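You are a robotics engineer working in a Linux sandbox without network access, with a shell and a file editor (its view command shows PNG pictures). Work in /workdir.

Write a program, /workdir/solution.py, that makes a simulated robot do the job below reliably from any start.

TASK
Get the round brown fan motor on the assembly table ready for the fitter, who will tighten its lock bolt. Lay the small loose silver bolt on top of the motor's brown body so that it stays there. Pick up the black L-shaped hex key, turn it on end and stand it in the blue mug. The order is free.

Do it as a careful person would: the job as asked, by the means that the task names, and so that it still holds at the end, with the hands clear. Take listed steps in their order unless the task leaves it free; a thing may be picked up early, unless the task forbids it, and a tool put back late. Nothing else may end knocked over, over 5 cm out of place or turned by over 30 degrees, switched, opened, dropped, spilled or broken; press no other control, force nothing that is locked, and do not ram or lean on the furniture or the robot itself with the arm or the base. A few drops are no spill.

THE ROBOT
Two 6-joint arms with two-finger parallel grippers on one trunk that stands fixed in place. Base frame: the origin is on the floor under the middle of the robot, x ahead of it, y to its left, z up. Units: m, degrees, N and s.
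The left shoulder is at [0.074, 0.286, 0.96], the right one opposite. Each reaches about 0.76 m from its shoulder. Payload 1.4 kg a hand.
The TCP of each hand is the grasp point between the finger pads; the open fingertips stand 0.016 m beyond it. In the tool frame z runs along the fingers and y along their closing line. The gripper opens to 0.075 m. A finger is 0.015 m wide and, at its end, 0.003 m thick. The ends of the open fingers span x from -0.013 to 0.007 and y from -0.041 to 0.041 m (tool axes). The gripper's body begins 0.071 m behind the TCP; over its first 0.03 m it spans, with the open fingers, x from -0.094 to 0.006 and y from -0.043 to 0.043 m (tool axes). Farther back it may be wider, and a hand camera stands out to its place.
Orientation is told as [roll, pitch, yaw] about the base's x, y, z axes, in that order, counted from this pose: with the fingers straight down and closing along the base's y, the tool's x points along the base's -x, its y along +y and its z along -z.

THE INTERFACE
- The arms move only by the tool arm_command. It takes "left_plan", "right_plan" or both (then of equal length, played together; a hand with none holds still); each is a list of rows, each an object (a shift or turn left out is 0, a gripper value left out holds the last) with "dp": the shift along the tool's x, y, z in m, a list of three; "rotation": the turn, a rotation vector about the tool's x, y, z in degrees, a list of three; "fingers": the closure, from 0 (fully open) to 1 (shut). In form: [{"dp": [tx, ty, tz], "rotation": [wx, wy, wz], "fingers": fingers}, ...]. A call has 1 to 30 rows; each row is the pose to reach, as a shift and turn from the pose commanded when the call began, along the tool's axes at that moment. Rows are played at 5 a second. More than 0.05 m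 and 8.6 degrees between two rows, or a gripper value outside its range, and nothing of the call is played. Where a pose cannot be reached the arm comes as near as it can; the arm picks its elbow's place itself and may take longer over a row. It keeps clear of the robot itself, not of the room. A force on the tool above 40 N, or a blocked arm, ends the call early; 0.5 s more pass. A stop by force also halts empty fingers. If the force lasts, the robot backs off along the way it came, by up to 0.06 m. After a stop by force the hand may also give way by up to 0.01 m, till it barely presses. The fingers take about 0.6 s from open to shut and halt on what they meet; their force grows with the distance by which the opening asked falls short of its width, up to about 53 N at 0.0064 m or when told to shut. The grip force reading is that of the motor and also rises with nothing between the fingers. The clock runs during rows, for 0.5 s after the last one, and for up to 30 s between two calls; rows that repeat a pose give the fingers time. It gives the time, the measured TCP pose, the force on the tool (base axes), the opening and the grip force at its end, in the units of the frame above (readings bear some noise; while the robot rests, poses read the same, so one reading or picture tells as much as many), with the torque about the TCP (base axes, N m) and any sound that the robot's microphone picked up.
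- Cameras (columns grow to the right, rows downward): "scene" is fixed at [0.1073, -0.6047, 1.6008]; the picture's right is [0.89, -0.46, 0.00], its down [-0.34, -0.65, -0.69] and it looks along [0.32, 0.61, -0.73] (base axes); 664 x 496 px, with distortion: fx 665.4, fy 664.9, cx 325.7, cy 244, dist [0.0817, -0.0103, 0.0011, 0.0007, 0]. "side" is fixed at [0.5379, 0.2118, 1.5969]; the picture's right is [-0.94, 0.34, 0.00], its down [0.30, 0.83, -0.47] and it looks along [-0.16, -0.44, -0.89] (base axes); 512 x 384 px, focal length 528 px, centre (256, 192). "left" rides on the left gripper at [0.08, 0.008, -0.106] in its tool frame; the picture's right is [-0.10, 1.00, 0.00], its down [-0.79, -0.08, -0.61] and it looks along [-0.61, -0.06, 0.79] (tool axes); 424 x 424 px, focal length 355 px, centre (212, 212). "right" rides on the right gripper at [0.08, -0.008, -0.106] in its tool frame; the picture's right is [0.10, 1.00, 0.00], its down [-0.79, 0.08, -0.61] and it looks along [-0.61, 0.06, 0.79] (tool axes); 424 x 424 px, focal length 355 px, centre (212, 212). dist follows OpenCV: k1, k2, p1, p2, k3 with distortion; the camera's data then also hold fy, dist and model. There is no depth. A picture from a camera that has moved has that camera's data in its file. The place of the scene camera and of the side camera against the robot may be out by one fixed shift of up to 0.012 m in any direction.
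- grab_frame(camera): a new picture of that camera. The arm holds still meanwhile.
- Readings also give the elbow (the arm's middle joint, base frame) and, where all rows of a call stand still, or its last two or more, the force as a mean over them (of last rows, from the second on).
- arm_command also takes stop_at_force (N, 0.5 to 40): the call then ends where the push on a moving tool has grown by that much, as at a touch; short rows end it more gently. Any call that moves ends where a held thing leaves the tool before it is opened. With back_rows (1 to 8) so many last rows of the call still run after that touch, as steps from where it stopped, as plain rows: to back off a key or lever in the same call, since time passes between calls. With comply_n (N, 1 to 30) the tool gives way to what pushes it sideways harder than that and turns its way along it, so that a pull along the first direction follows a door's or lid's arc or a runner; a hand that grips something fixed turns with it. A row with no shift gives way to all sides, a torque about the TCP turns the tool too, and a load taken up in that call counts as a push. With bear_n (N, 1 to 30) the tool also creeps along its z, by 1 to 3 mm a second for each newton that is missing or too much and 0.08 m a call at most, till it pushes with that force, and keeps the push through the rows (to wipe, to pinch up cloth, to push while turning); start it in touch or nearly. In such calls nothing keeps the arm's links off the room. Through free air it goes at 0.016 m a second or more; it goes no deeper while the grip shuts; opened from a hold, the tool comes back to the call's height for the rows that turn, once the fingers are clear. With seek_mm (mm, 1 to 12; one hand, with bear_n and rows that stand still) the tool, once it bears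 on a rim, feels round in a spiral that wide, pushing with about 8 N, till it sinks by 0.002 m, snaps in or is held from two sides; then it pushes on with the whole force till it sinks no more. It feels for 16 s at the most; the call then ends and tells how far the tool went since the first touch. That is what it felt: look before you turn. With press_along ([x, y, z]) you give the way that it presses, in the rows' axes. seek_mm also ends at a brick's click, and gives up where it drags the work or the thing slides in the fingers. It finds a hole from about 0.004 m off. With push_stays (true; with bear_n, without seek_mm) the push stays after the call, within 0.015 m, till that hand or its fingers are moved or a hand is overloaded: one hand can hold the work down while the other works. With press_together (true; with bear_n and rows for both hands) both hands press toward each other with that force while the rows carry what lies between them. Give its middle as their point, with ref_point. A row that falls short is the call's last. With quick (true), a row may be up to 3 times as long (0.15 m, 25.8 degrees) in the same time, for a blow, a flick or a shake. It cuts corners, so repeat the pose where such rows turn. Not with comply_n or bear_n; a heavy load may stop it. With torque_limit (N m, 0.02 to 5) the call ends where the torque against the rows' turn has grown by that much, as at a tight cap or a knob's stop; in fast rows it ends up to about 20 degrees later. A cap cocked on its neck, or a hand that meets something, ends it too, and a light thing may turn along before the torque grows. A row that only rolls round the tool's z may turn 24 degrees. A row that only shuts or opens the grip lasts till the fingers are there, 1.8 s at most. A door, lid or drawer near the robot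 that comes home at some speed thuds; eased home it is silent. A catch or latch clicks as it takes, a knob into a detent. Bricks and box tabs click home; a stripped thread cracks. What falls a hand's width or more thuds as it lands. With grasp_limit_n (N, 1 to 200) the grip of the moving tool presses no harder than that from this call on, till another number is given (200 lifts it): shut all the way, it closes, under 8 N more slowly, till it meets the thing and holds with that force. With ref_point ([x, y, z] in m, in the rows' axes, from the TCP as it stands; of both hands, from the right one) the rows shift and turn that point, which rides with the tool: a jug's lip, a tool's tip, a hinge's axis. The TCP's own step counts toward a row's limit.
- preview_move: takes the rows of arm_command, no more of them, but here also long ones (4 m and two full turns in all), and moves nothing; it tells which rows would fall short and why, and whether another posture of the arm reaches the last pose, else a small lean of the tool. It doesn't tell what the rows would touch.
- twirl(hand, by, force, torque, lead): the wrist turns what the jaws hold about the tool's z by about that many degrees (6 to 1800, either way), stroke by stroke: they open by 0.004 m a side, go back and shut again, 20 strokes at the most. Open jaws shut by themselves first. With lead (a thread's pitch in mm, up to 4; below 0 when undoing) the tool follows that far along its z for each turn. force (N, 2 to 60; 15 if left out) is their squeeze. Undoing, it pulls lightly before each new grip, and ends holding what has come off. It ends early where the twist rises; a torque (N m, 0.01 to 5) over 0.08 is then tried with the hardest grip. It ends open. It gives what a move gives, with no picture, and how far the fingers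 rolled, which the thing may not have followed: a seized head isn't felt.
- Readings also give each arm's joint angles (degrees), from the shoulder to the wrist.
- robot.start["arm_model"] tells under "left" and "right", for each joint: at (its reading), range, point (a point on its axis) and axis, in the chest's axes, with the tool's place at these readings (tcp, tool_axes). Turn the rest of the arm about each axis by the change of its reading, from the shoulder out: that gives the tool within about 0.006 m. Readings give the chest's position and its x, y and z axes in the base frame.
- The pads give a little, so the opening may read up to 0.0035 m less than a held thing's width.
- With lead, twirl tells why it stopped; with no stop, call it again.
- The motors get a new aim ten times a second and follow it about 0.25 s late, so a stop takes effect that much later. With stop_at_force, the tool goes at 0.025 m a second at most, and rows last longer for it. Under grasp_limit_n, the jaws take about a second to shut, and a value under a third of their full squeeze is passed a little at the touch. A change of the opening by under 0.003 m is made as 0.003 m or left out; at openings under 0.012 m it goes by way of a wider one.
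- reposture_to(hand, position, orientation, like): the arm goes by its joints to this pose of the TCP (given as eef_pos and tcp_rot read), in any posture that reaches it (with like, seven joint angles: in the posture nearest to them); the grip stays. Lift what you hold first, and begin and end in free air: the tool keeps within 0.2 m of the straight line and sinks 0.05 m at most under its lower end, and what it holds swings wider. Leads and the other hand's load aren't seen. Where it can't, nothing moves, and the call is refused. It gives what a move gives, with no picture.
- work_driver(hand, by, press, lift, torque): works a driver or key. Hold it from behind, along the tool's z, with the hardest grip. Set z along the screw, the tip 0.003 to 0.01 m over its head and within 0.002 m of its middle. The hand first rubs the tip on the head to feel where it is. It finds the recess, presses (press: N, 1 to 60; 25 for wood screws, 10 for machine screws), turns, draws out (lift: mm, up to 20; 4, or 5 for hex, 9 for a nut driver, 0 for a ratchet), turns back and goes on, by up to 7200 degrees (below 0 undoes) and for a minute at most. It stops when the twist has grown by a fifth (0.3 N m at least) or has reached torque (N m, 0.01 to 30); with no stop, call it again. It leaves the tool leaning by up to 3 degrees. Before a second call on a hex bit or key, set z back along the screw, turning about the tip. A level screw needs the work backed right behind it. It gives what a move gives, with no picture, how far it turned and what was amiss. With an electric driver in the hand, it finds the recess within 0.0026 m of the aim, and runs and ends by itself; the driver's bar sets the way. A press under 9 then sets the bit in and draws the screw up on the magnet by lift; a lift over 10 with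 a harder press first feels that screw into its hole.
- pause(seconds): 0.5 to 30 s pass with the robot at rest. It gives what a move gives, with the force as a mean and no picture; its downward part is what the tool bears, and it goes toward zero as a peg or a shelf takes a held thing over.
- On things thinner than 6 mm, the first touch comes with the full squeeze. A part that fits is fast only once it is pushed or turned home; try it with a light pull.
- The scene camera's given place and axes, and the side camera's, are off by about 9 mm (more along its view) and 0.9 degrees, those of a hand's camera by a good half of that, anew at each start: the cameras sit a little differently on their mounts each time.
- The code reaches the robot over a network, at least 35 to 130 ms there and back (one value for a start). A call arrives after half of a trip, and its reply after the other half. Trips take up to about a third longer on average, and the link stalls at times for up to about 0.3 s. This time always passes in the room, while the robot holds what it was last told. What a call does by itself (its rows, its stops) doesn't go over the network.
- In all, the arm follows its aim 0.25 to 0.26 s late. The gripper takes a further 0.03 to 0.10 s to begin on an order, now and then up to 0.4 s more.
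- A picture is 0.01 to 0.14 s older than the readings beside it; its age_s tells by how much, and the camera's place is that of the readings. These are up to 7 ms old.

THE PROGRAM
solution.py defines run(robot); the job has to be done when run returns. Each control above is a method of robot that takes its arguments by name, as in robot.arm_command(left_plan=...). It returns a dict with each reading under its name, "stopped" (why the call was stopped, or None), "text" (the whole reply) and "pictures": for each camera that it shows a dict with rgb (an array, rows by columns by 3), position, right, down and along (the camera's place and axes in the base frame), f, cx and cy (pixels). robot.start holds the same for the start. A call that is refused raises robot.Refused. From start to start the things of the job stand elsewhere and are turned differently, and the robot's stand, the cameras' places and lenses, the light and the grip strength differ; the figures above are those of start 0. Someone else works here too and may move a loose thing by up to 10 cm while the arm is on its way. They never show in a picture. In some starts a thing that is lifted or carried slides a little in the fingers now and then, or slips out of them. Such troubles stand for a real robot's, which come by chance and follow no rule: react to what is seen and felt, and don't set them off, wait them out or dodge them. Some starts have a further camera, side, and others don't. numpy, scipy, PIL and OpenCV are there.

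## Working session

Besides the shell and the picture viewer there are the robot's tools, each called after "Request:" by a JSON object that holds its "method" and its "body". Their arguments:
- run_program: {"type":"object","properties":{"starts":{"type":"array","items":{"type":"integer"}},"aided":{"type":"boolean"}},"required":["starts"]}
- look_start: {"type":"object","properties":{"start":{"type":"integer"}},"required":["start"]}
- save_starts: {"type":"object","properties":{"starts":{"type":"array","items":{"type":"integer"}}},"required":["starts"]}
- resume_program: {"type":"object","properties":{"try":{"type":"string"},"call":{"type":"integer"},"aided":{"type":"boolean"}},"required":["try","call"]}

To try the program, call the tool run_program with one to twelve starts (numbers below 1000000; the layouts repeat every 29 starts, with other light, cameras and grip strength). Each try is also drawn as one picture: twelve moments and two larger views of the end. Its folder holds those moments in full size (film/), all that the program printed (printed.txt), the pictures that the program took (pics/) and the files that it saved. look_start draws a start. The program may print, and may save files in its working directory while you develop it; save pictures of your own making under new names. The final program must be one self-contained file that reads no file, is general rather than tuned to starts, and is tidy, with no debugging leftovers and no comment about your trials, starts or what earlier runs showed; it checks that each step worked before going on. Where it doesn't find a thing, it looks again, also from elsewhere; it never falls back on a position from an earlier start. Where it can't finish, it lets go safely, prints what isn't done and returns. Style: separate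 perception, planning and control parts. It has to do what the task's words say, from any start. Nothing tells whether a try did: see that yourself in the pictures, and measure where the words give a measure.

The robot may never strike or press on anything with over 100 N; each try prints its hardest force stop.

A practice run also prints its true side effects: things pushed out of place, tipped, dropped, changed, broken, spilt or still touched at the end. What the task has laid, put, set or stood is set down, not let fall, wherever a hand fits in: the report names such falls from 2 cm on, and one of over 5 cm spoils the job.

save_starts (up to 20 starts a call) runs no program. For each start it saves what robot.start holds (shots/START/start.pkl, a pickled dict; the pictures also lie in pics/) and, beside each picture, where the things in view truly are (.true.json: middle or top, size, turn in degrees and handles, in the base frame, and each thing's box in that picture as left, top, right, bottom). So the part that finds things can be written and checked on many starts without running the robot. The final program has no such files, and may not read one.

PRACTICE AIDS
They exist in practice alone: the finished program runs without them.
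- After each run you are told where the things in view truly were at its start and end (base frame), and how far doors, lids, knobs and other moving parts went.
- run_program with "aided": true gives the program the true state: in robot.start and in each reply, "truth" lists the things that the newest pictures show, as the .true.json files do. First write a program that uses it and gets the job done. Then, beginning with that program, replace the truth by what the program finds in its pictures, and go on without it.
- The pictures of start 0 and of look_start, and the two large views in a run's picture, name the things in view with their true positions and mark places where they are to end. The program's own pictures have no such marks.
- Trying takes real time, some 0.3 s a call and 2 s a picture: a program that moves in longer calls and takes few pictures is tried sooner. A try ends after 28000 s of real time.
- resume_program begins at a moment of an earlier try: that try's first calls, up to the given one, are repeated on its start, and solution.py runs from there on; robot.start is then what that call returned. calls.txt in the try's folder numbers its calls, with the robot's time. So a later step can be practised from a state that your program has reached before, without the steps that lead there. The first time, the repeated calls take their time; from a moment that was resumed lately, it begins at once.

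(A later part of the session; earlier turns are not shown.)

```bash
cd /workdir && cat src/60_job.py src/dev_tail.py; cat cd3.py; cat ed.py; cat tr.sh
```

```text
# ---------------------------------------------------------------------------
# The job
# ---------------------------------------------------------------------------
HOVER, APPROACH = 0.06, (0.035, 0.022, 0.013, 0.008)      # heights of the stages by which the hand comes down
ATTEMPTS = 7
NO_WORTH = -9.0


# --- taking and laying -----------------------------------------------------
def pick_up(bench, arm, name, plan):
    """Take a lying thing; plan gives the grip for the thing as last seen."""
    grip = plan(bench.home_in(arm, name, lambda thing: plan(thing).pose))
    arm.set_opening(grip.opening)
    bench.travel(arm, grip.pose.raised(HOVER))
    arm.lower_to(grip.pose, APPROACH[:1])
    arm.close_on(straddle(bench, arm, adapted(bench, arm, grip, bench.confirm(arm, name))))
    bench.calibration.forget(name)
    arm.move(arm.pose.raised(HOVER), row_shift=0.015)


def straddle(bench, arm, grip):
    """Set the fingertips on the table till a picture shows the thing between them. Gives the grip as it will be."""
    aim = grip.pose
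    for tolerance in (0.0025, 0.003, 0.004, 0.005):
        arm.lower_to(aim, APPROACH)
        if not arm.feel_down(aim.point[2] - 0.02) or arm.pose.point[2] > aim.point[2] + 0.012:
            raise Setback(f"the fingers did not find the table at the {grip.thing.name}")
        drift = (arm.pose.point - aim.point) * [1, 1, 0]
        bench.calibration.add_touch(arm.model, arm.reading)
        bench.reread()
        grip = grip_like(grip, bench.planner(arm), bench.confirm(arm, grip.thing.name))
        along, across, _ = (arm.pose.point - grip.pose.point) @ turn(UP * grip.pose.yaw)
        if abs(along) < tolerance + grip.leeway and abs(across) < 0.007:
            centred = arm.pose.point - across * level(grip.pose.yaw + 90.0)
            return replace(grip, pose=Pose(centred, grip.pose.yaw, arm.pose.lean))
        aim = grip.pose.shifted(-0.7 * drift)
        arm.move(aim.raised(HOVER))
    raise Setback(f"the fingers kept missing the {grip.thing.name}")


def adapted(bench, arm, grip, thing):
    """The same grip on the thing as it is now seen, provided that there is still room for it."""
    grip = grip_like(grip, bench.planner(arm), thing)
    if bench.planner(arm).rating_of_grip(grip) < -0.25:
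        raise Setback(f"there is no longer room to take the {thing.name} that way")
    return grip


def set_down(arm, pose, heights, tolerance):
    """Lower the held thing until it is borne, which has to be within this much below and above the pose."""
    arm.lower_to(pose, heights)
    borne = arm.feel_down(pose.point[2] - tolerance[0])
    if arm.lost_its_load or not borne or arm.pose.point[2] > pose.point[2] + tolerance[1]:
        raise Setback(f"the {arm.grip.thing.name} did not come to rest at the height expected")


def release(arm, opening, *shifts):
    """Open the fingers so far, draw them away by these shifts, and open them fully."""
    arm.let_go(opening)
    for shift in shifts:
        arm.move(arm.pose.shifted(shift), row_shift=0.01)
    arm.let_go(FULL_OPENING)


def lay_on_table(bench, arm, pose, spot):
    bench.travel(arm, pose.raised(HOVER))
    set_down(arm, pose, APPROACH, (0.015, 0.03))
    bench.things[spot.name] = spot
    release(arm, arm.grip.opening, 0.07 * UP)


def put_back(bench):
    """Lay down on the table whatever a hand still holds."""
    for arm in bench.arms.values():
        if arm.grip is not None:
            lay_on_table(bench, arm, *plan_put_back(bench.planner(arm), arm.grip, arm.pose, bench.bare_table()))


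def give_up(bench):
    """Set down whatever a hand still holds, right below where it is."""
    for arm in bench.arms.values():
        if arm.grip is not None:
            arm.feel_down(TABLE_Z - 0.02, patience=3)
            release(arm, arm.grip.opening, 0.07 * UP)


# --- fetching --------------------------------------------------------------
def nearest_arm(bench, name):
    if name not in bench.things:
        return bench.arms["left" if name in ("key", "mug") else "right"]
    return min(bench.arms.values(), key=lambda arm: gap(arm.kinematics.base, bench.things[name].place))


def grip_for(bench, arm, chore, wherever=False):
    return plan_grip(bench.planner(arm), bench.things[chore.thing], bench.things[chore.holder], wherever)


def choose_arm(bench, chore, regret):
    """An arm that has seen both things for itself and has a grip within regret of the best there could be."""
    def worth(arm, wherever=False):
        grip = grip_for(bench, arm, chore, wherever)
        return grip.worth if grip else NO_WORTH

    def enough():
        return max(max(worth(arm, wherever=True) for arm in bench.arms.values()) - regret, NO_WORTH + 1)

    for name in (chore.holder, chore.thing):
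        if name not in bench.things:
            bench.locate(nearest_arm(bench, name), name)
    if max(map(worth, bench.arms.values())) < enough():
        bench.inspect(nearest_arm(bench, chore.thing), chore.holder, chore.thing)
    for arm in sorted(bench.arms.values(), key=worth, reverse=True):
        if worth(arm) >= enough():
            bench.inspect(arm, chore.holder, chore.thing)
            if worth(arm) >= enough() - 0.2:
                return arm
    return None


def shift(bench, chore):
    """Lay the thing anew, where and how an arm can take it well, if there is a way to."""
    plan = plan_shift({arm: bench.planner(arm) for arm in bench.arms.values()},
                      bench.things[chore.thing], bench.things[chore.holder], bench.bare_table())
    if plan is not None:
        arm, grip, pose, spot = plan
        bench.locate(arm, chore.thing)
        pick_up(bench, arm, chore.thing, lambda thing: adapted(bench, arm, grip, thing))
        lay_on_table(bench, arm, pose, spot)


def fetch(bench, chore):
    """Pick the thing up with a grip from which it can be delivered, and tell the arm that holds it."""
    complaint = f"no way to take the {chore.thing} to the {chore.holder}"
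    for regret in (0.75, 1.2):
        arm = choose_arm(bench, chore, regret)
        if arm is not None:
            break
        shift(bench, chore)
    else:
        bench.bold = True
        arm = required(choose_arm(bench, chore, np.inf), complaint)
    pick_up(bench, arm, chore.thing, lambda thing: required(grip_for(bench, arm, chore), complaint))
    return arm


# --- delivering ------------------------------------------------------------
def seat_pose(bench, arm, holder):
    """The pose in which the held thing rests on or in its holder, planned on a close look."""
    def plan(seen):
        return required(SEATS[arm.grip.thing.name](bench.planner(arm), seen, arm.grip), f"the {holder} is out of reach")[0]

    return plan(bench.home_in(arm, holder, plan))


def stand_key(bench, arm):
    pose = seat_pose(bench, arm, "mug")
    entry, back = pose.shifted(-0.008 * level(pose.yaw)), -pose.axes[:, 2]
    bench.travel(arm, entry.raised(KEY_ENTRY_HEIGHT + 0.015))
    arm.lower_to(entry, (KEY_ENTRY_HEIGHT, KEY_ENTRY_HEIGHT - 0.01))
    if arm.feel_down(entry.point[2] + 0.055, patience=3):
        raise Setback("the key met something at the mug's mouth")
    arm.lower_to(entry, (0.03,))
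    set_down(arm, pose, (0.02, 0.011), (0.012, 0.02))
    long_leg = arm.pose.point + turned(arm.pose.axes, arm.grip.load[[0, 5], :3])
    if not behind_mug_wall(bench.shoot(arm).view(), long_leg):
        raise Setback("the key is not inside the mug")
    del bench.things["key"]
    release(arm, KEY_RELEASE, 0.014 * UP + 0.022 * back, 0.045 * UP + 0.02 * back)


def lay_bolt(bench, arm):
    pose = seat_pose(bench, arm, "motor")
    planned_on = bench.things["motor"].place
    bench.travel(arm, pose.raised(HOVER))
    arm.lower_to(pose, APPROACH[:1])
    pose = pose.shifted((bench.confirm(arm, "motor").place - planned_on) * [1, 1, 0])
    set_down(arm, pose, APPROACH[1:], (0.010, 0.012))
    del bench.things["bolt"]
    release(arm, BOLT_RELEASE, 0.07 * UP - 0.015 * level(pose.yaw))


# --- the whole -------------------------------------------------------------
@dataclass
class Chore:
    wording: str
    thing: str
    holder: str
    deliver: Callable
    evidence: Callable


CHORES = (Chore("stand the hex key in the mug", "key", "mug", stand_key, key_in_mug),
          Chore("lay the bolt on the motor", "bolt", "motor", lay_bolt, bolt_on_motor))


def is_done(bench, arm, chore):
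    """Look at the motor or the mug, from other sides if need be, and judge the result."""
    holder = bench.things.get(chore.holder) or bench.locate(arm, chore.holder)
    for swing in (0.0, 40.0, -40.0):
        holder = (bench.look_at(arm, holder.name, holder.place, bench.CHECK_LOOK, arm.kinematics.facing(holder.place) + swing)
                  or bench.locate(arm, holder.name))
        if chore.evidence(bench.last_shot.view(), holder) > 0.55:
            bench.things.pop(chore.thing, None)
            return True
    return False


def recover(bench):
    """After a setback: note what was lost and where, lift the hands and open those that hold nothing."""
    for arm in bench.arms.values():
        if arm.lost_its_load:
            lost, arm.grip = arm.grip.thing, None
            bench.things[lost.name] = replace(lost, place=lost.place + (arm.pose.point - middle_of(lost)) * [1, 1, 0])
        lift = UP * max(TABLE_Z + (0.2 if arm.grip else 0.12) - arm.pose.point[2], 0.0)
        if arm.grip is not None:
            arm.move(arm.pose.shifted(lift), row_shift=0.015)
        elif arm.opening < FULL_OPENING - 0.005:
            release(arm, min(arm.opening + 0.015, FULL_OPENING), lift)


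def carry_out(bench, chore):
    """Fetch, deliver and check, going on from wherever a setback leaves things. Tells whether it is done."""
    carrier, tries, bench.bold = None, 0, False
    for _ in range(ATTEMPTS):
        try:
            recover(bench)
            if carrier is not None and carrier.grip is None and is_done(bench, carrier, chore):
                return True
            if carrier is None or carrier.grip is None or tries == 2:
                carrier, tries = None, 0
                put_back(bench)
                carrier = fetch(bench, chore)
            tries += 1
            chore.deliver(bench, carrier)
            if is_done(bench, carrier, chore):
                return True
            print(f"The {chore.thing} is not seen where it was put")
        except Setback as setback:
            print(f"Setback: {setback}")
    return False


def persist(bench, step):
    """Do a step that has no check of its own, again after a setback."""
    for _ in range(3):
        try:
            recover(bench)
            return step(bench)
        except Setback as setback:
            print(f"Setback: {setback}")


def run(robot):
    bench = Bench(robot)
    persist(bench, Bench.survey)
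    undone = CHORES
    for _ in range(2):
        undone = [chore for chore in undone if not carry_out(bench, chore)]
    for step in (put_back, give_up, Bench.clear_hands):
        persist(bench, step)
    for chore in undone:
        print(f"Not done: {chore.wording}")
import sys, time, pickle; sys.path.insert(0,'/workdir')
import dev
_run=run; _T={}; _R=[None]; _shots=[]
def _true(T):
    for t in T or []:
        if 'centre' not in t: continue
        n=t['name']; c=np.array(t['centre']); y=t['yaw']
        if n=='fan motor': _T['motor']=(c*[1,1,0]+UP*.78,None,t)
        if n=='enamel mug': _T['mug']=((c-0.016*level(y))*[1,1,0]+UP*.78,y,t)
        if n=='hex key': _T['key']=(c+.0447*level(y)-.0152*level(y+90),y+180,t)
        if n=='mounting bolt': _T['bolt']=(c,y,t)
_f=open('trace.txt','w')
def _p(*a): print(len(_R[0].log)-1,*a,file=_f,flush=True)
def _ps(p): return f'({p.point[0]:.3f} {p.point[1]:.3f} {p.point[2]:.3f} y{p.yaw:.0f} l{p.lean:.0f})'
def _ts(t):
    if t is None: return 'None'
    s=f'{t.place.round(3)} h{t.heading or 0:.0f} s{t.score:.2f}'
    if t.name in _T: s+=f' err{((t.place-_T[t.name][0])*1e3).round(0)}'
    return s
def _wrap(o,n,f):
    g=getattr(o,n) if not isinstance(o,dict) else o[n]
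    def w(*a,**k):
        r=g(*a,**k); _true(_R[0].log[-1][2].get('truth')); f(r,*a,**k); return r
    if isinstance(o,dict): o[n]=w
    else: setattr(o,n,w)
def _gl(r,b,arm,name,near,search):
    _p('glance',arm.hand,name,_ts(r),_ps(arm.pose),f'mis{b.calibration.misfit:.0f} n{len(b.calibration.rests)} t{len(arm.model.fingertips)}')
    _keep(b.last_shot,name,r,near)
def _keep(s,name,r,near=None):
    c=s.arm.model; cam=c.camera(s.reading); m=c.mount()
    _shots.append(dict(i=len(_R[0].log)-1,name=name,rgb=s.rgb,cam=(cam.position,cam.axes,cam.focal,cam.centre),mount=(m.position,m.axes,m.focal,m.centre),opening=s.opening,near=near,found=r and (r.place,r.heading,r.score),hand=s.arm.hand,read=(s.reading.point,s.reading.axes),truth={k:v[:2] for k,v in _T.items()}))
_wrap(Bench,'glance',_gl)
_cf=Bench.confirm
def _cf2(b,arm,name):
    t=b.things[name]; r=None
    try: r=_cf(b,arm,name); return r
    finally:
        _true(_R[0].log[-1][2].get('truth'))
        _p('confirm',name,_ts(r),'shift',r and ((r.place-t.place)*1e3).round(1)); _keep(b.last_shot,name,r,(t.place,t.heading,t.side)); _shots[-1]['confirm']=1
Bench.confirm=_cf2
def _sv(r,b):
    _p('survey',*[f'\n     {n} {_ts(t)}' for n,t in b.things.items()],'tote',len(b.tote),b.tote[:,1].max() if len(b.tote) else '')
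    for s in b.survey_shots: _keep(s,'survey',None)
_wrap(Bench,'survey',_sv)
_wrap(Bench,'map_furniture',lambda r,b:_p('post',_ts(b.things.get('post'))))
_wrap(Arm,'move',lambda r,arm,g,**k:np.linalg.norm(arm.pose.point-g.point)>.022 and _p('MISS',arm.hand,_ps(g),_ps(arm.pose)))
_last=[None]
_wrap(Arm,'lower_to',lambda r,arm,p,h:(_last.__setitem__(0,p),_p('lower',_ps(p),'miss',((arm.pose.point-p.point)*1e3).round(1))))
def _fd(r,arm,floor,**k):
    _p('feel',r,'miss',((arm.pose.point-_last[0].point)*1e3).round(1),'F',arm.force,'w',arm.opening)
    if EXTRA and arm.grip and r: rgb,rd=arm.picture(); _keep(Shot(arm,rgb,rd,arm.opening),'feel',None); _true(_R[0].log[-1][2].get('truth')); _p('   held',_tr(arm.grip.thing.name))
_wrap(Arm,'feel_down',_fd)
def _co(r,arm,g):
    _p('closed',arm.hand,g.thing.name,arm.opening,'rev',int(np.linalg.norm(g.load[0,:3])<.04),'worth',round(g.worth,2),_ps(g.pose))
_wrap(Arm,'close_on',_co)
def _tr(n): t=_T.get(n); return '' if t is None else [t[2].get(k) for k in('centre','yaw','tilt','foot_top_z')]
for _c in CHORES: _wrap(_c,'evidence',lambda r,v,t,_n=_c.evidence.__name__:(_p(_n,round(r,2),_tr(_n[:_n.index('_')])),_shots[-1].update(name=_n,evidence=r)))
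_wrap(globals(),'lay_on_table',lambda r,b,a,p,s:_p('laid on table',s.name,_ps(p)))
def _init(s,*a): Exception.__init__(s,*a); _p('SETBACK',*a)
Setback.__init__=_init
_wrap(globals(),'straddle',lambda r,b,a,g:_p('along',round(float((a.pose.point-grip_like(g,b.planner(a),b.things[g.thing.name]).pose.point)@level(r.pose.yaw))*1e3,1),g.thing.name))
def _bw(r,view,ends):
    bar=np.linspace(*ends,60); bar=bar[bar[:,2]<TABLE_Z+MUG_HEIGHT-.012]; st=bar+np.array([-.01,0,.01])[:,None,None]*view.camera.axes[:,0]
    f=view.at(view.free,st); _p('wall',r,f.sum(1).round(),((view.at(view.colour[...,2]-view.colour[...,0],st)>20)*f).sum(1).round(),_tr('key'))
_wrap(globals(),'behind_mug_wall',_bw)
EXTRA=False
def run(robot):
    _R[0]=dev.Rec(robot); _true(robot.start.get('truth')); t0=time.process_time()
    try: _run(_R[0])
    finally:
        _p('cpu',round(time.process_time()-t0)); pickle.dump(_shots,open('shots.pkl','wb'))
        for n,k,o in _R[0].log[1:]:
            if k.get('camera') in('left','right'): o['pictures']={}
        _R[0].save()
"online calibration replayed, against the truth fit"
import pickle,sys,copy,cd2,core
from core import *
from multiprocessing import Pool
np.set_printoptions(precision=1,suppress=True,linewidth=200)
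D=pickle.load(open('caldata.pkl','rb'))
def ref(d):
    if len(d['S'])<5: return None
    c,n,x=cd2.fit((d,'')); return x[:15] if c/n<5 else None
def replay(a):
    pair,refs,opt=a
    ArmModel.SPREAD=np.r_[opt['spread'],np.repeat([.5,.005,.002],3)]; Calibration.MISFIT_OF_MOVED_THING=opt.get('mis',16)
    ms=[ArmModel(d['model'].given_mount) for d in pair]; C=Calibration(ms); ev=[]
    for m,d,r in zip(ms,pair,refs):
        m.fingertips=d['model'].fingertips
        ev+=[(s[0],0,m,d,r,s) for s in d['S']]+[(t[0],1,m,d,r,t) for t in d['touches']]
    C.fit(); out=[]; false=0; lastp={}; done=set()
    for i,kind,m,d,r,s in sorted(ev,key=lambda e:e[:2]):
        if kind:
            C.add_touch(m,s[1]); continue
        _,rd,t,p,h=s
        if t.kind=='confirm':
            if r is not None and rd.point[2]<.83 and (t.name,tuple(p)) not in done:
                done.add((t.name,tuple(p)))
                w=turn_of(m.tool(rd)[1]@m.tool(rd,r)[1].T); ax=m.tool(rd)[1]; y=ax[:,1]; out.append((d['run'][-3:],t.name,w@np.cross(y,UP),w@y))
            if not opt.get('confirm') or not t.marks: continue
        if t.kind=='survey' and t.name=='bolt': continue
        if not opt.get('up'): t=copy.copy(t); t.upright=None
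        n=len(C.rests); moved=t.name not in lastp or gap(lastp[t.name],p)>.003; lastp[t.name]=p
        if moved: C.forget(t.name)
        C.add_sighting(m,rd,t); false+=len(C.rests)>n and not moved
    return out,false
if __name__=='__main__':
    with Pool(2) as p: R=p.map(ref,D)
    for opt in eval(sys.argv[1]):
        with Pool(2) as p: O=p.map(replay,[(D[k:k+2],R[k:k+2],opt) for k in range(0,len(D),2)])
        L=sum((o[0] for o in O),[]); E=np.abs(np.array([l[2:] for l in L]))
        print(opt,'n',len(L),'roll',np.percentile(E[:,0],[50,90,100]),'pitch',np.percentile(E[:,1],[50,90,100]),'false moves',sum(o[1] for o in O),[(l[0],l[1][0],round(float(l[2]),1),round(float(l[3]),1)) for l in L if max(abs(l[2]),abs(l[3]))>2.8],flush=True)
def sub(p,*pairs):
    p='/workdir/src/'+p; s=open(p).read()
    for a,b in pairs:
        assert s.count(a)==1,(s.count(a),a)
        s=s.replace(a,b)
    open(p,'w').write(s)
def between(p,a,b,new):
    p='/workdir/src/'+p; s=open(p).read(); i=s.index(a); j=s.index(b,i) if b else len(s)
    open(p,'w').write(s[:i]+new+s[j:])
#!/bin/bash
# tr.sh runprefix [regex]: compact traces
for d in runs/$1_start*; do echo "== ${d#runs/}"; grep -E "${2:-SETBACK|None|MISS|shifted|held|key_in|bolt_on|cpu|closed|confirm}" $d/trace.txt | cut -c1-150 | sed 's/  */ /g'; done
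```

```bash
cd /workdir && cat src/20_perception.py
```

```text
# ---------------------------------------------------------------------------
# Perception
# ---------------------------------------------------------------------------
@dataclass
class Thing:
    """Something seen in a picture.

    place is the foot of the motor's or mug's axis, the corner of the key or the
    middle of the bolt. heading points along the key's long leg, the bolt's shank
    or the mug's handle; side tells on which side the key's short leg lies. marks
    are points of the thing's own frame with their pixels. Where the thing's size and
    shape tell it, distance is that of the first mark from the camera, and upright is
    the thing's axis in the camera's frame with the doubt about it in degrees.
    """
    name: str
    place: np.ndarray
    heading: float = None
    side: int = 1
    score: float = 0.0
    marks: list = field(default_factory=list)
    distance: float = None
    upright: tuple = None


def middle_of(thing):
    return thing.place + KEY_LONG / 2 * level(thing.heading) if thing.name == "key" else thing.place


def points_of(thing):
    """Points along the lying key, from the corner to the tip and then along the short leg, or along the bolt."""
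    if thing.name == "bolt":
        along, across = np.linspace(-0.013, 0.013, 3), np.zeros(3)
    else:
        along, across = np.r_[np.linspace(0.0, KEY_LONG, 6), 0, 0], np.r_[np.zeros(6), 0.5, 1] * KEY_SHORT * thing.side
    heading = np.asarray(thing.heading)[..., None]
    return thing.place[..., None, :] + along[:, None] * level(heading) + across[:, None] * level(heading + 90.0)


def seen_anew(thing, old, new):
    """Where a thing is if the camera that saw it was truly the new one."""
    height = thing.marks[0][0] if thing.distance else np.zeros(3)
    ends = thing.place + height + [np.zeros(3), 0.03 * level(thing.heading or 0.0)]
    rays = (ends - old.position) @ old.axes @ new.axes.T
    if thing.distance:
        return replace(thing, place=new.position + rays[0] - height)
    ends = new.position + rays * (thing.place[2] - new.position[2]) / rays[:, 2:]
    return replace(thing, place=ends[0], heading=bearing(ends[1] - ends[0]))


class View:
    """A colour-balanced picture with its camera and the pixels that the hand leaves free."""

    def __init__(self, rgb, camera, hidden=None):
        self.camera = camera
        self.free = np.ones(rgb.shape[:2], np.float32)
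        if hidden is not None:
            self.free[hidden] = 0.0
        colour = rgb.astype(np.float32)
        top, bottom = colour.max(2), colour.min(2)
        grey = (top - bottom < 0.3 * top) & (top > 55) & (top < 245) & (self.free > 0)
        if grey.sum() > 500:
            tint = np.median(colour[grey] / colour[grey].mean(1, keepdims=True), axis=0)
            colour /= tint
        self.colour = colour
        self.light = colour.max(2)
        smooth = cv2.GaussianBlur(colour, (0, 0), 0.8)
        red, green, blue = smooth.transpose(2, 0, 1)
        self.redness = (red - green) / (red + green + 10)
        self.blueness = (blue - np.maximum(red, green)) / (blue + red + 10)
        self.tinted = (smooth.max(2) - smooth.min(2)) / (smooth.max(2) + 10)

    def turned_about(self, point, rotation):
        """The same picture with its camera swung round a point."""
        other = copy(self)
        other.camera = self.camera.placed(point + rotation @ (self.camera.position - point), rotation @ self.camera.axes)
        return other

    def at_pixels(self, image, pixels):
        flat = pixels.reshape(-1, 2)
        values = ndimage.map_coordinates(image, [flat[:, 1], flat[:, 0]], order=1, mode="constant")
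        return values.reshape(pixels.shape[:-1])

    def at(self, image, points):
        return self.at_pixels(image, self.camera.project(points))

    def pixel_size(self, point):
        return float(self.camera.depth(point) / self.camera.focal[0])


class PlanView:
    """A view resampled on a level grid; the first index runs along heading, the second to its left."""

    def __init__(self, view, origin, extent, step, heading=0.0):
        self.step = step
        self.first, self.second = (np.arange(low, high + step / 2, step) for low, high in extent)
        self.points = (origin + self.first[:, None, None] * level(heading)
                       + self.second[None, :, None] * level(heading + 90.0))
        self.pixels = np.clip(view.camera.project(self.points), -1e4, 1e4).astype(np.float32)
        self.free = self.of(view.free, cv2.BORDER_CONSTANT) > 0.99

    def of(self, image, border=cv2.BORDER_REPLICATE):
        return cv2.remap(image, self.pixels[..., 0], self.pixels[..., 1], cv2.INTER_LINEAR, borderMode=border)

    def cells(self, length):
        """The odd number of cells nearest to a length."""
        return 2 * int(length / self.step / 2) + 1

    def disc(self, diameter):
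        return cv2.getStructuringElement(cv2.MORPH_ELLIPSE, (self.cells(diameter),) * 2)

    def lookup(self, image, cells):
        index = np.rint(cells).astype(int)
        return image[np.clip(index[..., 0], 0, image.shape[0] - 1), np.clip(index[..., 1], 0, image.shape[1] - 1)]


def search_area(view, height, step, near, radius):
    """Plan view of the whole work area, or of the surroundings of a place."""
    if near is None:
        return PlanView(view, UP * (TABLE_Z + height), WORK_AREA, step)
    return PlanView(view, np.array([near[0], near[1], TABLE_Z + height]), [(-radius, radius)] * 2, step)


def in_work_area(points):
    low, high = np.transpose(WORK_AREA)
    return ((points[..., :2] >= low) & (points[..., :2] <= high)).all(-1)


def table_like(view, plan):
    """Cells that are as pale and colourless as the bare table."""
    light, plain = plan.of(view.light), (plan.of(view.tinted) < 0.13) & plan.free
    if plain.sum() < 50:
        return plain
    usual = np.percentile(light[plain], 65)
    return plain & (light > 0.55 * usual) & (light < 1.6 * usual)


def pattern(along, across, angles, step):
    """Cell offsets of a set of points, for each of the angles."""
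    along, across = np.broadcast_arrays(np.asarray(along, float), np.asarray(across, float))
    return (along.ravel()[:, None] * level(angles)[:, None, :2]
            + across.ravel()[:, None] * level(angles + 90.0)[:, None, :2]) / step


# --- fingers ---------------------------------------------------------------
def finger_outline(opening, side):
    """Outline of one finger as the hand camera sees it, in the tool frame."""
    outline = np.array([[-0.085, 0.0, -0.060], [-0.051, 0.0, -0.046], [-0.037, 0.0, -0.036],
                        [-0.017, 0.0, 0.0], [-0.004, 0.0, 0.0143], [0.006, 0.0004, 0.016],
                        [0.006, 0.003, 0.016], [0.0055, 0.0082, -0.010], [0.0055, 0.020, -0.038],
                        [0.0055, 0.030, -0.062], [-0.040, 0.060, -0.090]])
    return (outline + [0.0, opening / 2, 0.0]) * [1, side, 1]


def fingertip(side):
    return np.array([TIP_X[1], side * (FULL_OPENING / 2 + TIP_HALF_THICKNESS), TIP_Z])


def hand_mask(mount, opening, shape, margin):
    """Pixels hidden by the fingers and the gripper's body; mount is the camera in the tool frame."""
    mask = np.zeros(shape, np.uint8)
    for side in (-1, 1):
        cv2.fillPoly(mask, [np.rint(mount.project(finger_outline(opening, side))).astype(np.int32)], 1)
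    body = np.array([[-0.002, -0.2, -0.058], [-0.002, 0.2, -0.058], [0.0, 0.2, -0.11], [0.0, -0.2, -0.11]])
    cv2.fillPoly(mask, [np.rint(mount.project(body)).astype(np.int32)], 1)
    return cv2.dilate(mask, cv2.getStructuringElement(cv2.MORPH_ELLIPSE, (2 * margin + 1,) * 2)) > 0


def find_fingertip(rgb, mount, side):
    """Pixel of the tip of a fully open finger, or None where it does not stand out."""
    light = np.log(cv2.GaussianBlur(rgb.max(2).astype(np.float32), (0, 0), 0.6) + 10)
    size, apex, reach, fine = 45, np.array([22, 10]), 42, 8
    expected = mount.project(fingertip(side))
    corners = mount.project(finger_outline(FULL_OPENING, side)) - expected + apex
    shape = np.zeros((size * fine, size * fine), np.float32)
    cv2.fillPoly(shape, [np.rint((corners + 0.5) * fine - 0.5).astype(np.int32)], 1.0)
    shape = cv2.resize(shape, (size, size), interpolation=cv2.INTER_AREA)
    left, top = np.maximum(np.rint(expected).astype(int) - apex - reach, 0)
    match = cv2.matchTemplate(light[top:top + size + 2 * reach, left:left + size + 2 * reach], 1.0 - shape,
                              cv2.TM_CCOEFF_NORMED)
    _, best, _, (u, v) = cv2.minMaxLoc(match[1:-1, 1:-1])
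    if best < 0.91:
        return None
    nudge = [(line[0] - line[2]) / (2 * (line[0] - 2 * line[1] + line[2]) - 1e-9)
             for line in (match[v + 1, u:u + 3], match[v:v + 3, u + 1])]
    return np.array([left + u + 1, top + v + 1]) + apex + nudge


# --- motor and mug ---------------------------------------------------------
def outline_of(camera, points, count):
    """Evenly spread points on the outline of a convex body, with outward normals in the picture."""
    pixels = camera.project(points)
    hull = cv2.convexHull(pixels.astype(np.float32), returnPoints=False)[:, 0]
    hull = np.r_[hull, hull[0]]
    sides = np.diff(pixels[hull], axis=0)
    lengths = np.linalg.norm(sides, axis=1) + 1e-9
    run = np.r_[0.0, np.cumsum(lengths)]
    stations = (np.arange(count) + 0.5) * run[-1] / count
    index = np.searchsorted(run, stations) - 1
    share = ((stations - run[index]) / lengths[index])[:, None]
    normals = sides[index, ::-1] * [1, -1] / lengths[index, None]
    return points[hull[index]] * (1 - share) + points[hull[index + 1]] * share, normals


def silhouette(view, points):
    """Pixels that a convex body with these corners covers."""
    mask = np.zeros(view.free.shape, np.float32)
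    return cv2.fillConvexPoly(mask, cv2.convexHull(np.rint(view.camera.project(points)).astype(np.int32)), 1.0)


def motor_body(place, inset=0.0):
    return place + np.concatenate([ring(radius - inset, height - inset / 2) for radius, height in MOTOR_PROFILE])


def motor_shaft(place, margin=0.0):
    return place + np.r_[ring(SHAFT_RADIUS + margin, MOTOR_HEIGHT), ring(SHAFT_RADIUS + margin, SHAFT_HEIGHT)]


@dataclass
class Contour:
    """Points of a thing where an image falls outwards (order 1) or has a dark line (order 2)."""
    points: np.ndarray
    normals: np.ndarray
    image: np.ndarray
    least: float
    order: int = 1

    def search(self, view, reach):
        """Offset of the best match along each normal, whether it is a clear one, and whether the point is in sight."""
        offsets = np.arange(-reach - 2.5, reach + 2.51, 0.5)
        track = view.camera.project(self.points)[:, None] + self.normals[:, None] * offsets[None, :, None]
        free = ndimage.minimum_filter1d(view.at_pixels(view.free, track), 11, axis=1) > 0.99
        match = (ndimage.gaussian_filter1d(view.at_pixels(self.image, track), 2.0, axis=1, order=self.order)
                 * (-5.0) ** self.order * free)
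        peak = 5 + np.argmax((match * (1 - 0.4 * (offsets / (reach + 2.5)) ** 2))[:, 5:-5], axis=1)
        before, at, after = (match[np.arange(len(match)), peak + k] for k in (-1, 0, 1))
        nudge = np.clip((before - after) / np.minimum(2 * (before - 2 * at + after), -1e-9), -0.5, 0.5)
        return offsets[peak] + 0.5 * nudge, (at > self.least) & (before > 0) & (after > 0), free[:, len(offsets) // 2]


def motor_contours(view, place):
    """The brown body against the table, and the bare shaft against the body."""
    excess = view.colour[..., 0] - view.colour[..., 1]
    paint = excess / max(np.percentile(view.at(excess, place + ring(0.05, 0.055, 24)), 70), 8.0)
    points, normals = outline_of(view.camera, motor_shaft(place), 30)
    shown = (view.at(silhouette(view, motor_body(place, 0.004)), points) > 0.99) & (points[:, 2] > place[2] + MOTOR_HEIGHT + 0.008)
    return [Contour(*outline_of(view.camera, motor_body(place), 90), paint, 0.2),
            Contour(points[shown], normals[shown], -paint, 0.15)]


def mug_contours(view, place):
    """The blue wall against the table, and the black bead of the rim."""
    body = np.concatenate([ring(radius, height) for radius, height in MUG_PROFILE]) + place
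    points, normals = outline_of(view.camera, body, 70)
    low = points[:, 2] < place[2] + MUG_PROFILE[-1][1] - 0.004
    wall = Contour(points[low], normals[low], (view.colour[..., 2] - view.colour[..., 0]) / 60.0, 0.12)
    points, normals = outline_of(view.camera, place + ring(RIM_RADIUS, RIM_HEIGHT), 60)
    sight = view.camera.position - points
    shown = (sight[:, 2] > 0.01) | (((points - place) * sight)[:, :2].sum(1) > 0)
    return [wall, Contour(points[shown], normals[shown], np.log(view.light + 15), 0.3, 2)]


def fit_round_thing(view, name, place):
    """Shift and tilt the motor or the mug till its contours match the picture; its score is the share of them that do."""
    contours_of, middle = (motor_contours, UP * 0.035) if name == "motor" else (mug_contours, UP * 0.045)
    pixel, tilt = view.pixel_size(place + middle), np.zeros(2)
    for reach, tilt_spread in ((0.016, 0.3), (0.010, 1.0), (0.006, 4.0), (0.004, 4.0), (0.003, 4.0), (0.003, 4.0)):
        if view.camera.depth(place + middle) < 0.06:
            return None
        reach, prior = max(reach / pixel, 2.5), np.diag(1 / np.array([0.05, 0.05, 0.008, tilt_spread, tilt_spread]) ** 2)
        found = [(contour.points, contour.normals, *contour.search(view, reach)) for contour in contours_of(view, place)]
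        points, normals, offsets, strong, seen = map(np.concatenate, zip(*found))
        if strong.sum() < 12:
            return None
        pixels = view.camera.project(points)
        motions = [*np.eye(3), *(np.cross(np.radians(axis), points - place - middle) for axis in np.eye(3)[:2])]
        slope = np.column_stack([((view.camera.project(points + 1e-4 * motion) - pixels) * normals).sum(1) / 1e-4
                                 for motion in motions])
        step, tolerance = np.zeros(5), max(reach / 4, 0.7)
        for _ in range(6):
            weight = strong / (1 + ((offsets - slope @ step) / tolerance) ** 2) / 4
            doubt = np.linalg.inv(slope.T @ (slope * weight[:, None]) + prior)
            step = doubt @ (slope.T @ (weight * offsets) - prior @ np.r_[0.0, 0.0, place[2] - TABLE_Z, tilt])
        place, tilt = place + step[:3], tilt + step[3:]
        view = view.turned_about(place + middle, turn(-np.r_[step[3:], 0.0]))
    matched = strong & (np.abs(offsets - slope @ step) < max(1.2, 0.0015 / pixel))
    if abs(place[2] - TABLE_Z) > 0.04:
        return None
    return Thing(name, place, score=float(matched.sum() / (0.6 * seen.sum() + 0.4 * len(seen))),
                 marks=[(middle, view.camera.project(place + middle))],
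                 distance=float(np.linalg.norm(place + middle - view.camera.position)),
                 upright=(UP @ view.camera.axes, float(np.sqrt(np.trace(doubt[3:, 3:])))))


def find_round_thing(view, name, painted, radius, near, search):
< truncated lines 295-358 >
...a point and a heading, and its end if that is in sight; or None."""
    sight = corner - view.camera.position
    half_width = KEY_RADIUS * min(np.hypot(1.0, sight @ level(heading + 90.0) / sight[2]), 3.0)     # seen at a slant
    plan = PlanView(view, corner, [(0.009, length + 0.020), (-0.0063 - half_width, 0.0063 + half_width)], 0.0004, heading)
    light = plan.of(view.light)
    flank = np.minimum(light[:, :4].mean(1), light[:, -4:].mean(1))
    dark = np.clip((0.75 - light / (flank[:, None] + 1)) / 0.25, 0, 1)
    width = dark.sum(1) * plan.step
    clear = plan.free.all(1) & (flank > 0.6 * np.percentile(flank, 80))
    solid = clear & (width > 0.003) & (width < 0.0056 + 2 * half_width)
    used = solid & (plan.first < length - 0.006)
    if used.sum() < 12:
        return None
    middle = (dark @ plan.second) / (dark.sum(1) + 1e-9)
    for _ in range(3):
        slant, offset = np.polyfit(plan.first[used], middle[used], 1)
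        misses = np.abs(middle - slant * plan.first - offset)
        used &= misses < max(0.0004, 2.5 * np.median(misses[used]))
    point, heading = corner + offset * level(heading + 90.0), heading + np.degrees(np.arctan(slant))
    last = np.flatnonzero(solid & (misses < 0.002)).max(initial=0)
    if last + 12 >= len(width) or not clear[last - 5:last + 12].all() or width[last + 6:last + 12].max() > 0.001:
        return point, heading, None
    reach = plan.first[last - 5] + plan.step * (np.minimum(width[last - 5:last + 12] / np.median(width[used]), 1).sum() - 0.5)
    sight = point + reach * level(heading) - view.camera.position
    reach -= 0.6 * KEY_RADIUS * abs(sight @ level(heading) / sight[2])
    return point, heading, point + reach * level(heading)


def follow_key(view, key):
    """The key near where it was, from its long leg and from those of its ends that are in sight."""
    for _ in range(2):
        long_leg = trace_leg(view, key.place, key.heading, KEY_LONG)
        if long_leg is None:
            return None
        point, heading, tip = long_leg
        short_leg = trace_leg(view, key.place, heading + 90.0 * key.side, KEY_SHORT)
        marks = []
        if short_leg:
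            middle = short_leg[0] + 0.018 * level(short_leg[1])
            corner = point + ((middle - point) @ level(heading)) * level(heading)
            marks.append((np.zeros(3), view.camera.project(corner)))
        else:
            corner = point if tip is None else tip - KEY_LONG * level(heading)
        if tip is not None and abs(gap(tip, corner) / KEY_LONG - 1) < 0.12:
            marks.append((np.array([KEY_LONG, 0.0, 0.0]), view.camera.project(tip)))
        key = replace(key, place=corner, heading=wrap(heading), marks=marks)
    return key


# --- bolt ------------------------------------------------------------------
def contrast_map(view, plan):
    """How much each cell differs in brightness from its wider surroundings."""
    light = plan.of(view.colour).mean(2)
    usual = cv2.medianBlur(np.clip(light, 0, 255).astype(np.uint8), plan.cells(0.03)).astype(np.float32)
    return np.abs(light - usual) / (usual + 10)


def find_bolt(view, near=None, search=0.15):
    """The bolt lying on the table: a short, colourless bar of shine and shade from which no edge runs on."""
    plan = search_area(view, BOLT_AXIS_HEIGHT, 0.0015, near, search)
    contrast = cv2.blur(contrast_map(view, plan), (3, 3)) * plan.free
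    metal = np.clip((contrast - 0.04) / 0.14, 0, 1) * (plan.of(view.tinted) < 0.22)
    table = np.where(plan.free, table_like(view, plan) * np.clip((0.27 - contrast) / 0.2, 0, 1), 0.7)
    anchors = np.argwhere((cv2.blur(metal, (plan.cells(0.012),) * 2) > 0.2) & in_work_area(plan.points)
                          & (cv2.blur(table, (plan.cells(0.06),) * 2) > 0.45))
    if len(anchors) == 0:
        return None
    anchors = anchors[::1 + len(anchors) // 5000]
    angles, along = np.arange(0.0, 180.0, 10.0), np.linspace(-0.015, 0.015, 7)
    bar = plan.lookup(metal, anchors[:, None, None] + pattern(along[:, None], [-0.0015, 0.0015], angles, plan.step))
    bar = 0.6 * bar.mean(2) + 0.4 * np.sort(bar, axis=2)[..., :5].mean(2)
    angles, bar = angles[bar.argmax(1)], bar.max(1)

    def values(image, along, across):
        return plan.lookup(image, anchors[:, None] + pattern(along, across, angles, plan.step))

    light = plan.of(view.light)
    in_sight = ndimage.minimum_filter(plan.free, 5)
    edges = ndimage.gaussian_gradient_magnitude(np.log(light + 10), 1.0) * in_sight
    fence = ring(1.0, 0.0, 80)[:, :2].T * [[0.031], [0.019]]
    running_on = values(edges, *fence).max(1) / (values(cv2.dilate(edges, np.ones((5, 5))), along, 0).mean(1) + 1e-6)
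    black = values(light < 0.42 * np.median(light[table > 0.45]), along, 0).mean(1)
    alone = values(table, *fence).mean(1) ** 3 * np.clip((0.55 - running_on) / 0.3, 0, 1)
    scores = bar * alone * (1 - 0.6 * black) * np.where(values(in_sight, *fence).all(1), 1.0, 0.55)
    best = int(np.argmax(scores))
    if scores[best] < 0.25:
        return None
    return refine_bolt(view, Thing("bolt", plan.points[tuple(anchors[best])], angles[best], score=float(scores[best])))[0]


def bolt_outline(camera, place, heading):
    """Points on the outline of a lying bolt, with their outward normals in the picture."""
    circle = ring(1.0, 0.0, 12)[:, [2, 0, 1]]
    axes = turn([0, 0, heading]) @ turn([0, 4.0, 0])
    neck = BOLT_HEAD_LENGTH - BOLT_LENGTH / 2
    parts = []
    for ends, radius, count in (((-BOLT_LENGTH / 2, neck), BOLT_HEAD_RADIUS, 26),
                                ((neck, BOLT_LENGTH / 2), BOLT_SHANK_RADIUS, 44)):
        body = np.concatenate([circle * radius + [end, 0, 0] for end in ends]) @ axes.T + place
        parts.append((*outline_of(camera, body, count), cv2.convexHull(camera.project(body).astype(np.float32))))
    points, normals = [], []
    for (own, normal, _), (_, _, other) in zip(parts, parts[::-1]):
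        outside = [cv2.pointPolygonTest(other, tuple(map(float, pixel)), False) < 0 for pixel in camera.project(own)]
        points.append(own[outside])
        normals.append(normal[outside])
    return np.concatenate(points), np.concatenate(normals)


def refine_bolt(view, bolt):
    """Shift, turn and scale the bolt's outline onto the outermost sharp edges; its shadow has only soft ones.

    Gives the bolt and how well the outline fits (0 to 1).
    """
    light = np.log(cv2.GaussianBlur(view.colour.mean(2), (0, 0), 0.8) + 10)
    slopes = [cv2.Sobel(light, cv2.CV_32F, *order, scale=0.125) for order in ((1, 0), (0, 1))]
    slopes = [(slope - cv2.GaussianBlur(slope, (0, 0), 2.0)) * view.free for slope in slopes]
    beyond = max(0.002 / view.pixel_size(bolt.place), 4.0)

    def sharpness(pixels, normals):
        across = sum(view.at_pixels(slope, pixels) * normals[:, k] for k, slope in enumerate(slopes))
        return np.tanh(np.abs(across) / 0.025)

    def best_near(place, heading, scale, steps, swing, growth):
        shifts = np.column_stack(combinations(steps, steps, [0.0]))
        best = (-1.0,)
        for angle in heading + swing:
            points, normals = bolt_outline(view.camera, place, angle)
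            axis = np.diff(view.camera.project(place + [np.zeros(3), 0.01 * level(angle)]), axis=0)[0]
            weights = 1 + 2 * (normals @ axis) ** 2 / (axis @ axis)      # its ends are few points
            for size in scale * growth:
                pixels = view.camera.project(place + size * (points - place) + shifts[:, None])
                fits = (sharpness(pixels, normals) - sharpness(pixels + beyond * normals, normals)) @ weights / weights.sum()
                best = max(best, (fits.max(), tuple(place + shifts[np.argmax(fits)]), angle, size))
        return best

    rough = [best_near(bolt.place, bolt.heading + flip, 1.0, np.linspace(-0.005, 0.005, 15), np.linspace(-24.0, 24.0, 15),
                       np.array([0.95, 1.0, 1.05])) for flip in (0.0, 180.0)]
    fit, place, heading, _ = max(best_near(np.array(place), heading, size, np.linspace(-0.0009, 0.0009, 7),
                                           np.linspace(-2.0, 2.0, 5), np.array([0.975, 1.0, 1.025]))
                                 for _, place, heading, size in rough)
    place = np.array(place)
    return replace(bolt, place=place, heading=wrap(heading), marks=[(np.zeros(3), view.camera.project(place))]), fit


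# --- furniture -------------------------------------------------------------
def post_evidence(view, feet):
    """For each place, how much the view shows a pale bar with two upright edges standing there."""
    sight = (feet - view.camera.position) * [1, 1, 0]
    sight /= np.linalg.norm(sight, axis=1, keepdims=True)
    across = np.cross(UP, sight)
    half_width = POST_SIDE / 2 * np.abs(across).sum(1, keepdims=True)
    light = np.log(cv2.GaussianBlur(view.colour.mean(2), (0, 0), 0.8) + 10)
    slope = np.dstack([cv2.Sobel(light, cv2.CV_32F, *order, scale=0.125) * view.free for order in ((1, 0), (0, 1))])
    pale = ((view.tinted < 0.25) & (view.light > 0.5 * np.percentile(view.light, 70))).astype(np.float32)

    def at(image, points):
        pixels = np.clip(view.camera.project(points), -1e4, 1e4).astype(np.float32)
        return cv2.remap(image, pixels, None, cv2.INTER_LINEAR)

    def bar(heights):
        """How well both edges show at these heights, how pale it is between them, and how much is in sight."""
        axis = feet + heights[:, None, None] * UP
        upward = view.camera.project(axis + 0.01 * UP) - view.camera.project(axis)
        normal = upward[..., ::-1] * [1, -1] / (np.linalg.norm(upward, axis=-1, keepdims=True) + 1e-9)
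        seen, sides = at(view.free, axis), []
        for side in (-1, 1):
            steep = np.max([np.abs((at(slope, axis + side * across * (half_width + play)) * normal).sum(-1))
                            for play in np.linspace(-0.003, 0.003, 5)], axis=0)
            sides.append((np.clip((steep - 0.008) / 0.025, 0, 1) * seen).sum(0) / (seen.sum(0) + 0.3))
        return np.minimum(*sides), (at(pale, axis) * seen).sum(0) / (seen.sum(0) + 1e-9), seen.mean(0)

    low, low_pale, low_seen = bar(np.linspace(0.008, 0.05, 5))
    high, high_pale, high_seen = bar(np.linspace(0.06, 0.26, 11))
    below = bar(np.linspace(-0.06, -0.025, 4))[0]
    return 0.6 * high * high_pale * np.minimum(high_seen / 0.3, 1) + 0.4 * low * low_pale * low_seen * (1 - below)


def find_post(views):
    """The shelf's post, where the evidence of all views meets."""
    feet = np.column_stack(combinations(*(np.arange(low, high, 0.004) for low, high in POST_AREA), [TABLE_Z]))
    scores = sum((post_evidence(view, feet) for view in views), np.zeros(len(feet)))
    best = int(np.argmax(scores))
    return Thing("post", feet[best], score=float(scores[best])) if scores[best] > 0.6 else None


def find_bare_table(view):
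    """Cells in the middle of a stretch of bare table."""
    plan = search_area(view, 0.0, 0.005, None, None)
    return plan.points[cv2.blur(table_like(view, plan).astype(np.float32), (plan.cells(0.06),) * 2) > 0.85]


def find_tote(view, mug):
    """Cells of the table under the big blue tote: blue is seen both at their foot and at the tote's height."""
    blue = cv2.morphologyEx((view.blueness > 0.15).astype(np.float32), cv2.MORPH_CLOSE, np.ones((5, 5))) * view.free
    foot, top = (search_area(view, height, 0.015, None, None) for height in (0.02, TOTE_HEIGHT - 0.02))
    cells = foot.points[(foot.of(blue) > 0.5) & (top.of(blue) > 0.5) & foot.free & top.free]
    return cells if mug is None else cells[np.linalg.norm((cells - mug.place)[:, :2], axis=1) > 0.13]


def follow(view, thing):
    """The thing as a close view shows it, if it is still about where it was."""
    if thing.name == "key":
        return follow_key(view, thing)
    if thing.name == "bolt":
        seen, fit = refine_bolt(view, thing)
        return seen if fit > 0.25 else None
    seen = fit_round_thing(view, thing.name, thing.place)
    return seen if seen and seen.score > 0.25 and gap(seen.place, thing.place) < 0.02 else None


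FINDERS = {"motor": find_motor, "mug": find_mug, "key": find_key, "bolt": find_bolt}
LEAST_SCORE = {"motor": 0.4, "mug": 0.4, "key": 0.7, "bolt": 0.5}      # where the thing is expected
SURE_SCORE = {"motor": 0.55, "mug": 0.5, "key": 0.8, "bolt": 0.65}        # anywhere on the table


# --- results ---------------------------------------------------------------
def bolt_on_motor(view, motor):
    """How clearly a thin colourless bar of the bolt's length lies on the paint of the motor's top (0 to 1)."""
    plan = PlanView(view, motor.place + UP * (MOTOR_HEIGHT + BOLT_AXIS_HEIGHT), [(-0.07, 0.07)] * 2, 0.001)
    redness = plan.of(view.redness)
    paint = np.maximum(cv2.morphologyEx(redness, cv2.MORPH_CLOSE, plan.disc(0.021)), 0.04)
    body, shaft = silhouette(view, motor_body(motor.place, 0.006)), silhouette(view, motor_shaft(motor.place, 0.003))
    bare = np.clip((0.6 - redness / paint) / 0.3, 0, 1) * plan.of(body * (1 - shaft)) * plan.free
    anchors = np.argwhere((bare > 0.2) & (np.hypot(plan.first[:, None], plan.second) < MOTOR_FLAT_RADIUS))
    if len(anchors) == 0:
        return 0.0
    bar = pattern(np.linspace(-0.016, 0.016, 17)[:, None], [-0.001, 0.001], np.arange(0.0, 180.0, 6.0), plan.step)
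    return float(plan.lookup(bare, anchors[:, None, None] + bar).mean(2).max())


def behind_mug_wall(view, ends):
    """Whether the mug's blue wall hides a bar with these ends, wherever it is below the rim."""
    bar = np.linspace(*ends, 60)
    bar = bar[bar[:, 2] < TABLE_Z + MUG_HEIGHT - 0.012]
    strips = bar + np.array([-0.010, 0.0, 0.010])[:, None, None] * view.camera.axes[:, 0]
    free = view.at(view.free, strips)
    blue = (view.at(view.colour[..., 2] - view.colour[..., 0], strips) > 20) * free      # true of its gloss as well
    return bool((blue.sum(1) > 0.5 * free.sum(1)).all())


def key_in_mug(view, mug):
    """How clearly a thin dark line runs down from the rim into the mug's pale inside (0 to 1)."""
    tops, feet = ring(RIM_RADIUS - 0.005, RIM_HEIGHT - 0.002, 120), np.r_[np.zeros((1, 3)), ring(0.02, 0.0, 8)]
    shares = np.linspace(0.0, 0.5, 20)[:, None, None, None]
    lines = mug.place + tops[:, None] + shares * (feet + UP * MUG_FLOOR - tops[:, None])
    sight = view.camera.position - lines
    at_mouth = lines + sight * (mug.place[2] + MUG_HEIGHT - lines[..., 2:]) / sight[..., 2:]
    shown = view.at(view.free, lines) * (np.linalg.norm((at_mouth - mug.place)[..., :2], axis=-1) < RIM_RADIUS - 0.007)
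    across = np.cross(lines[-1] - lines[0], sight[0])
    across /= np.linalg.norm(across, axis=-1, keepdims=True)
    light = np.log(cv2.GaussianBlur(view.colour[..., 0], (0, 0), 0.8) + 10)
    flanks = np.minimum(view.at(light, lines - 0.005 * across), view.at(light, lines + 0.005 * across))
    dark = np.clip((flanks - view.at(light, lines) - 0.15) / 0.4, 0, 1)
    return float(((dark * shown).sum(0) / np.maximum(shown.sum(0), 8)).max())
```

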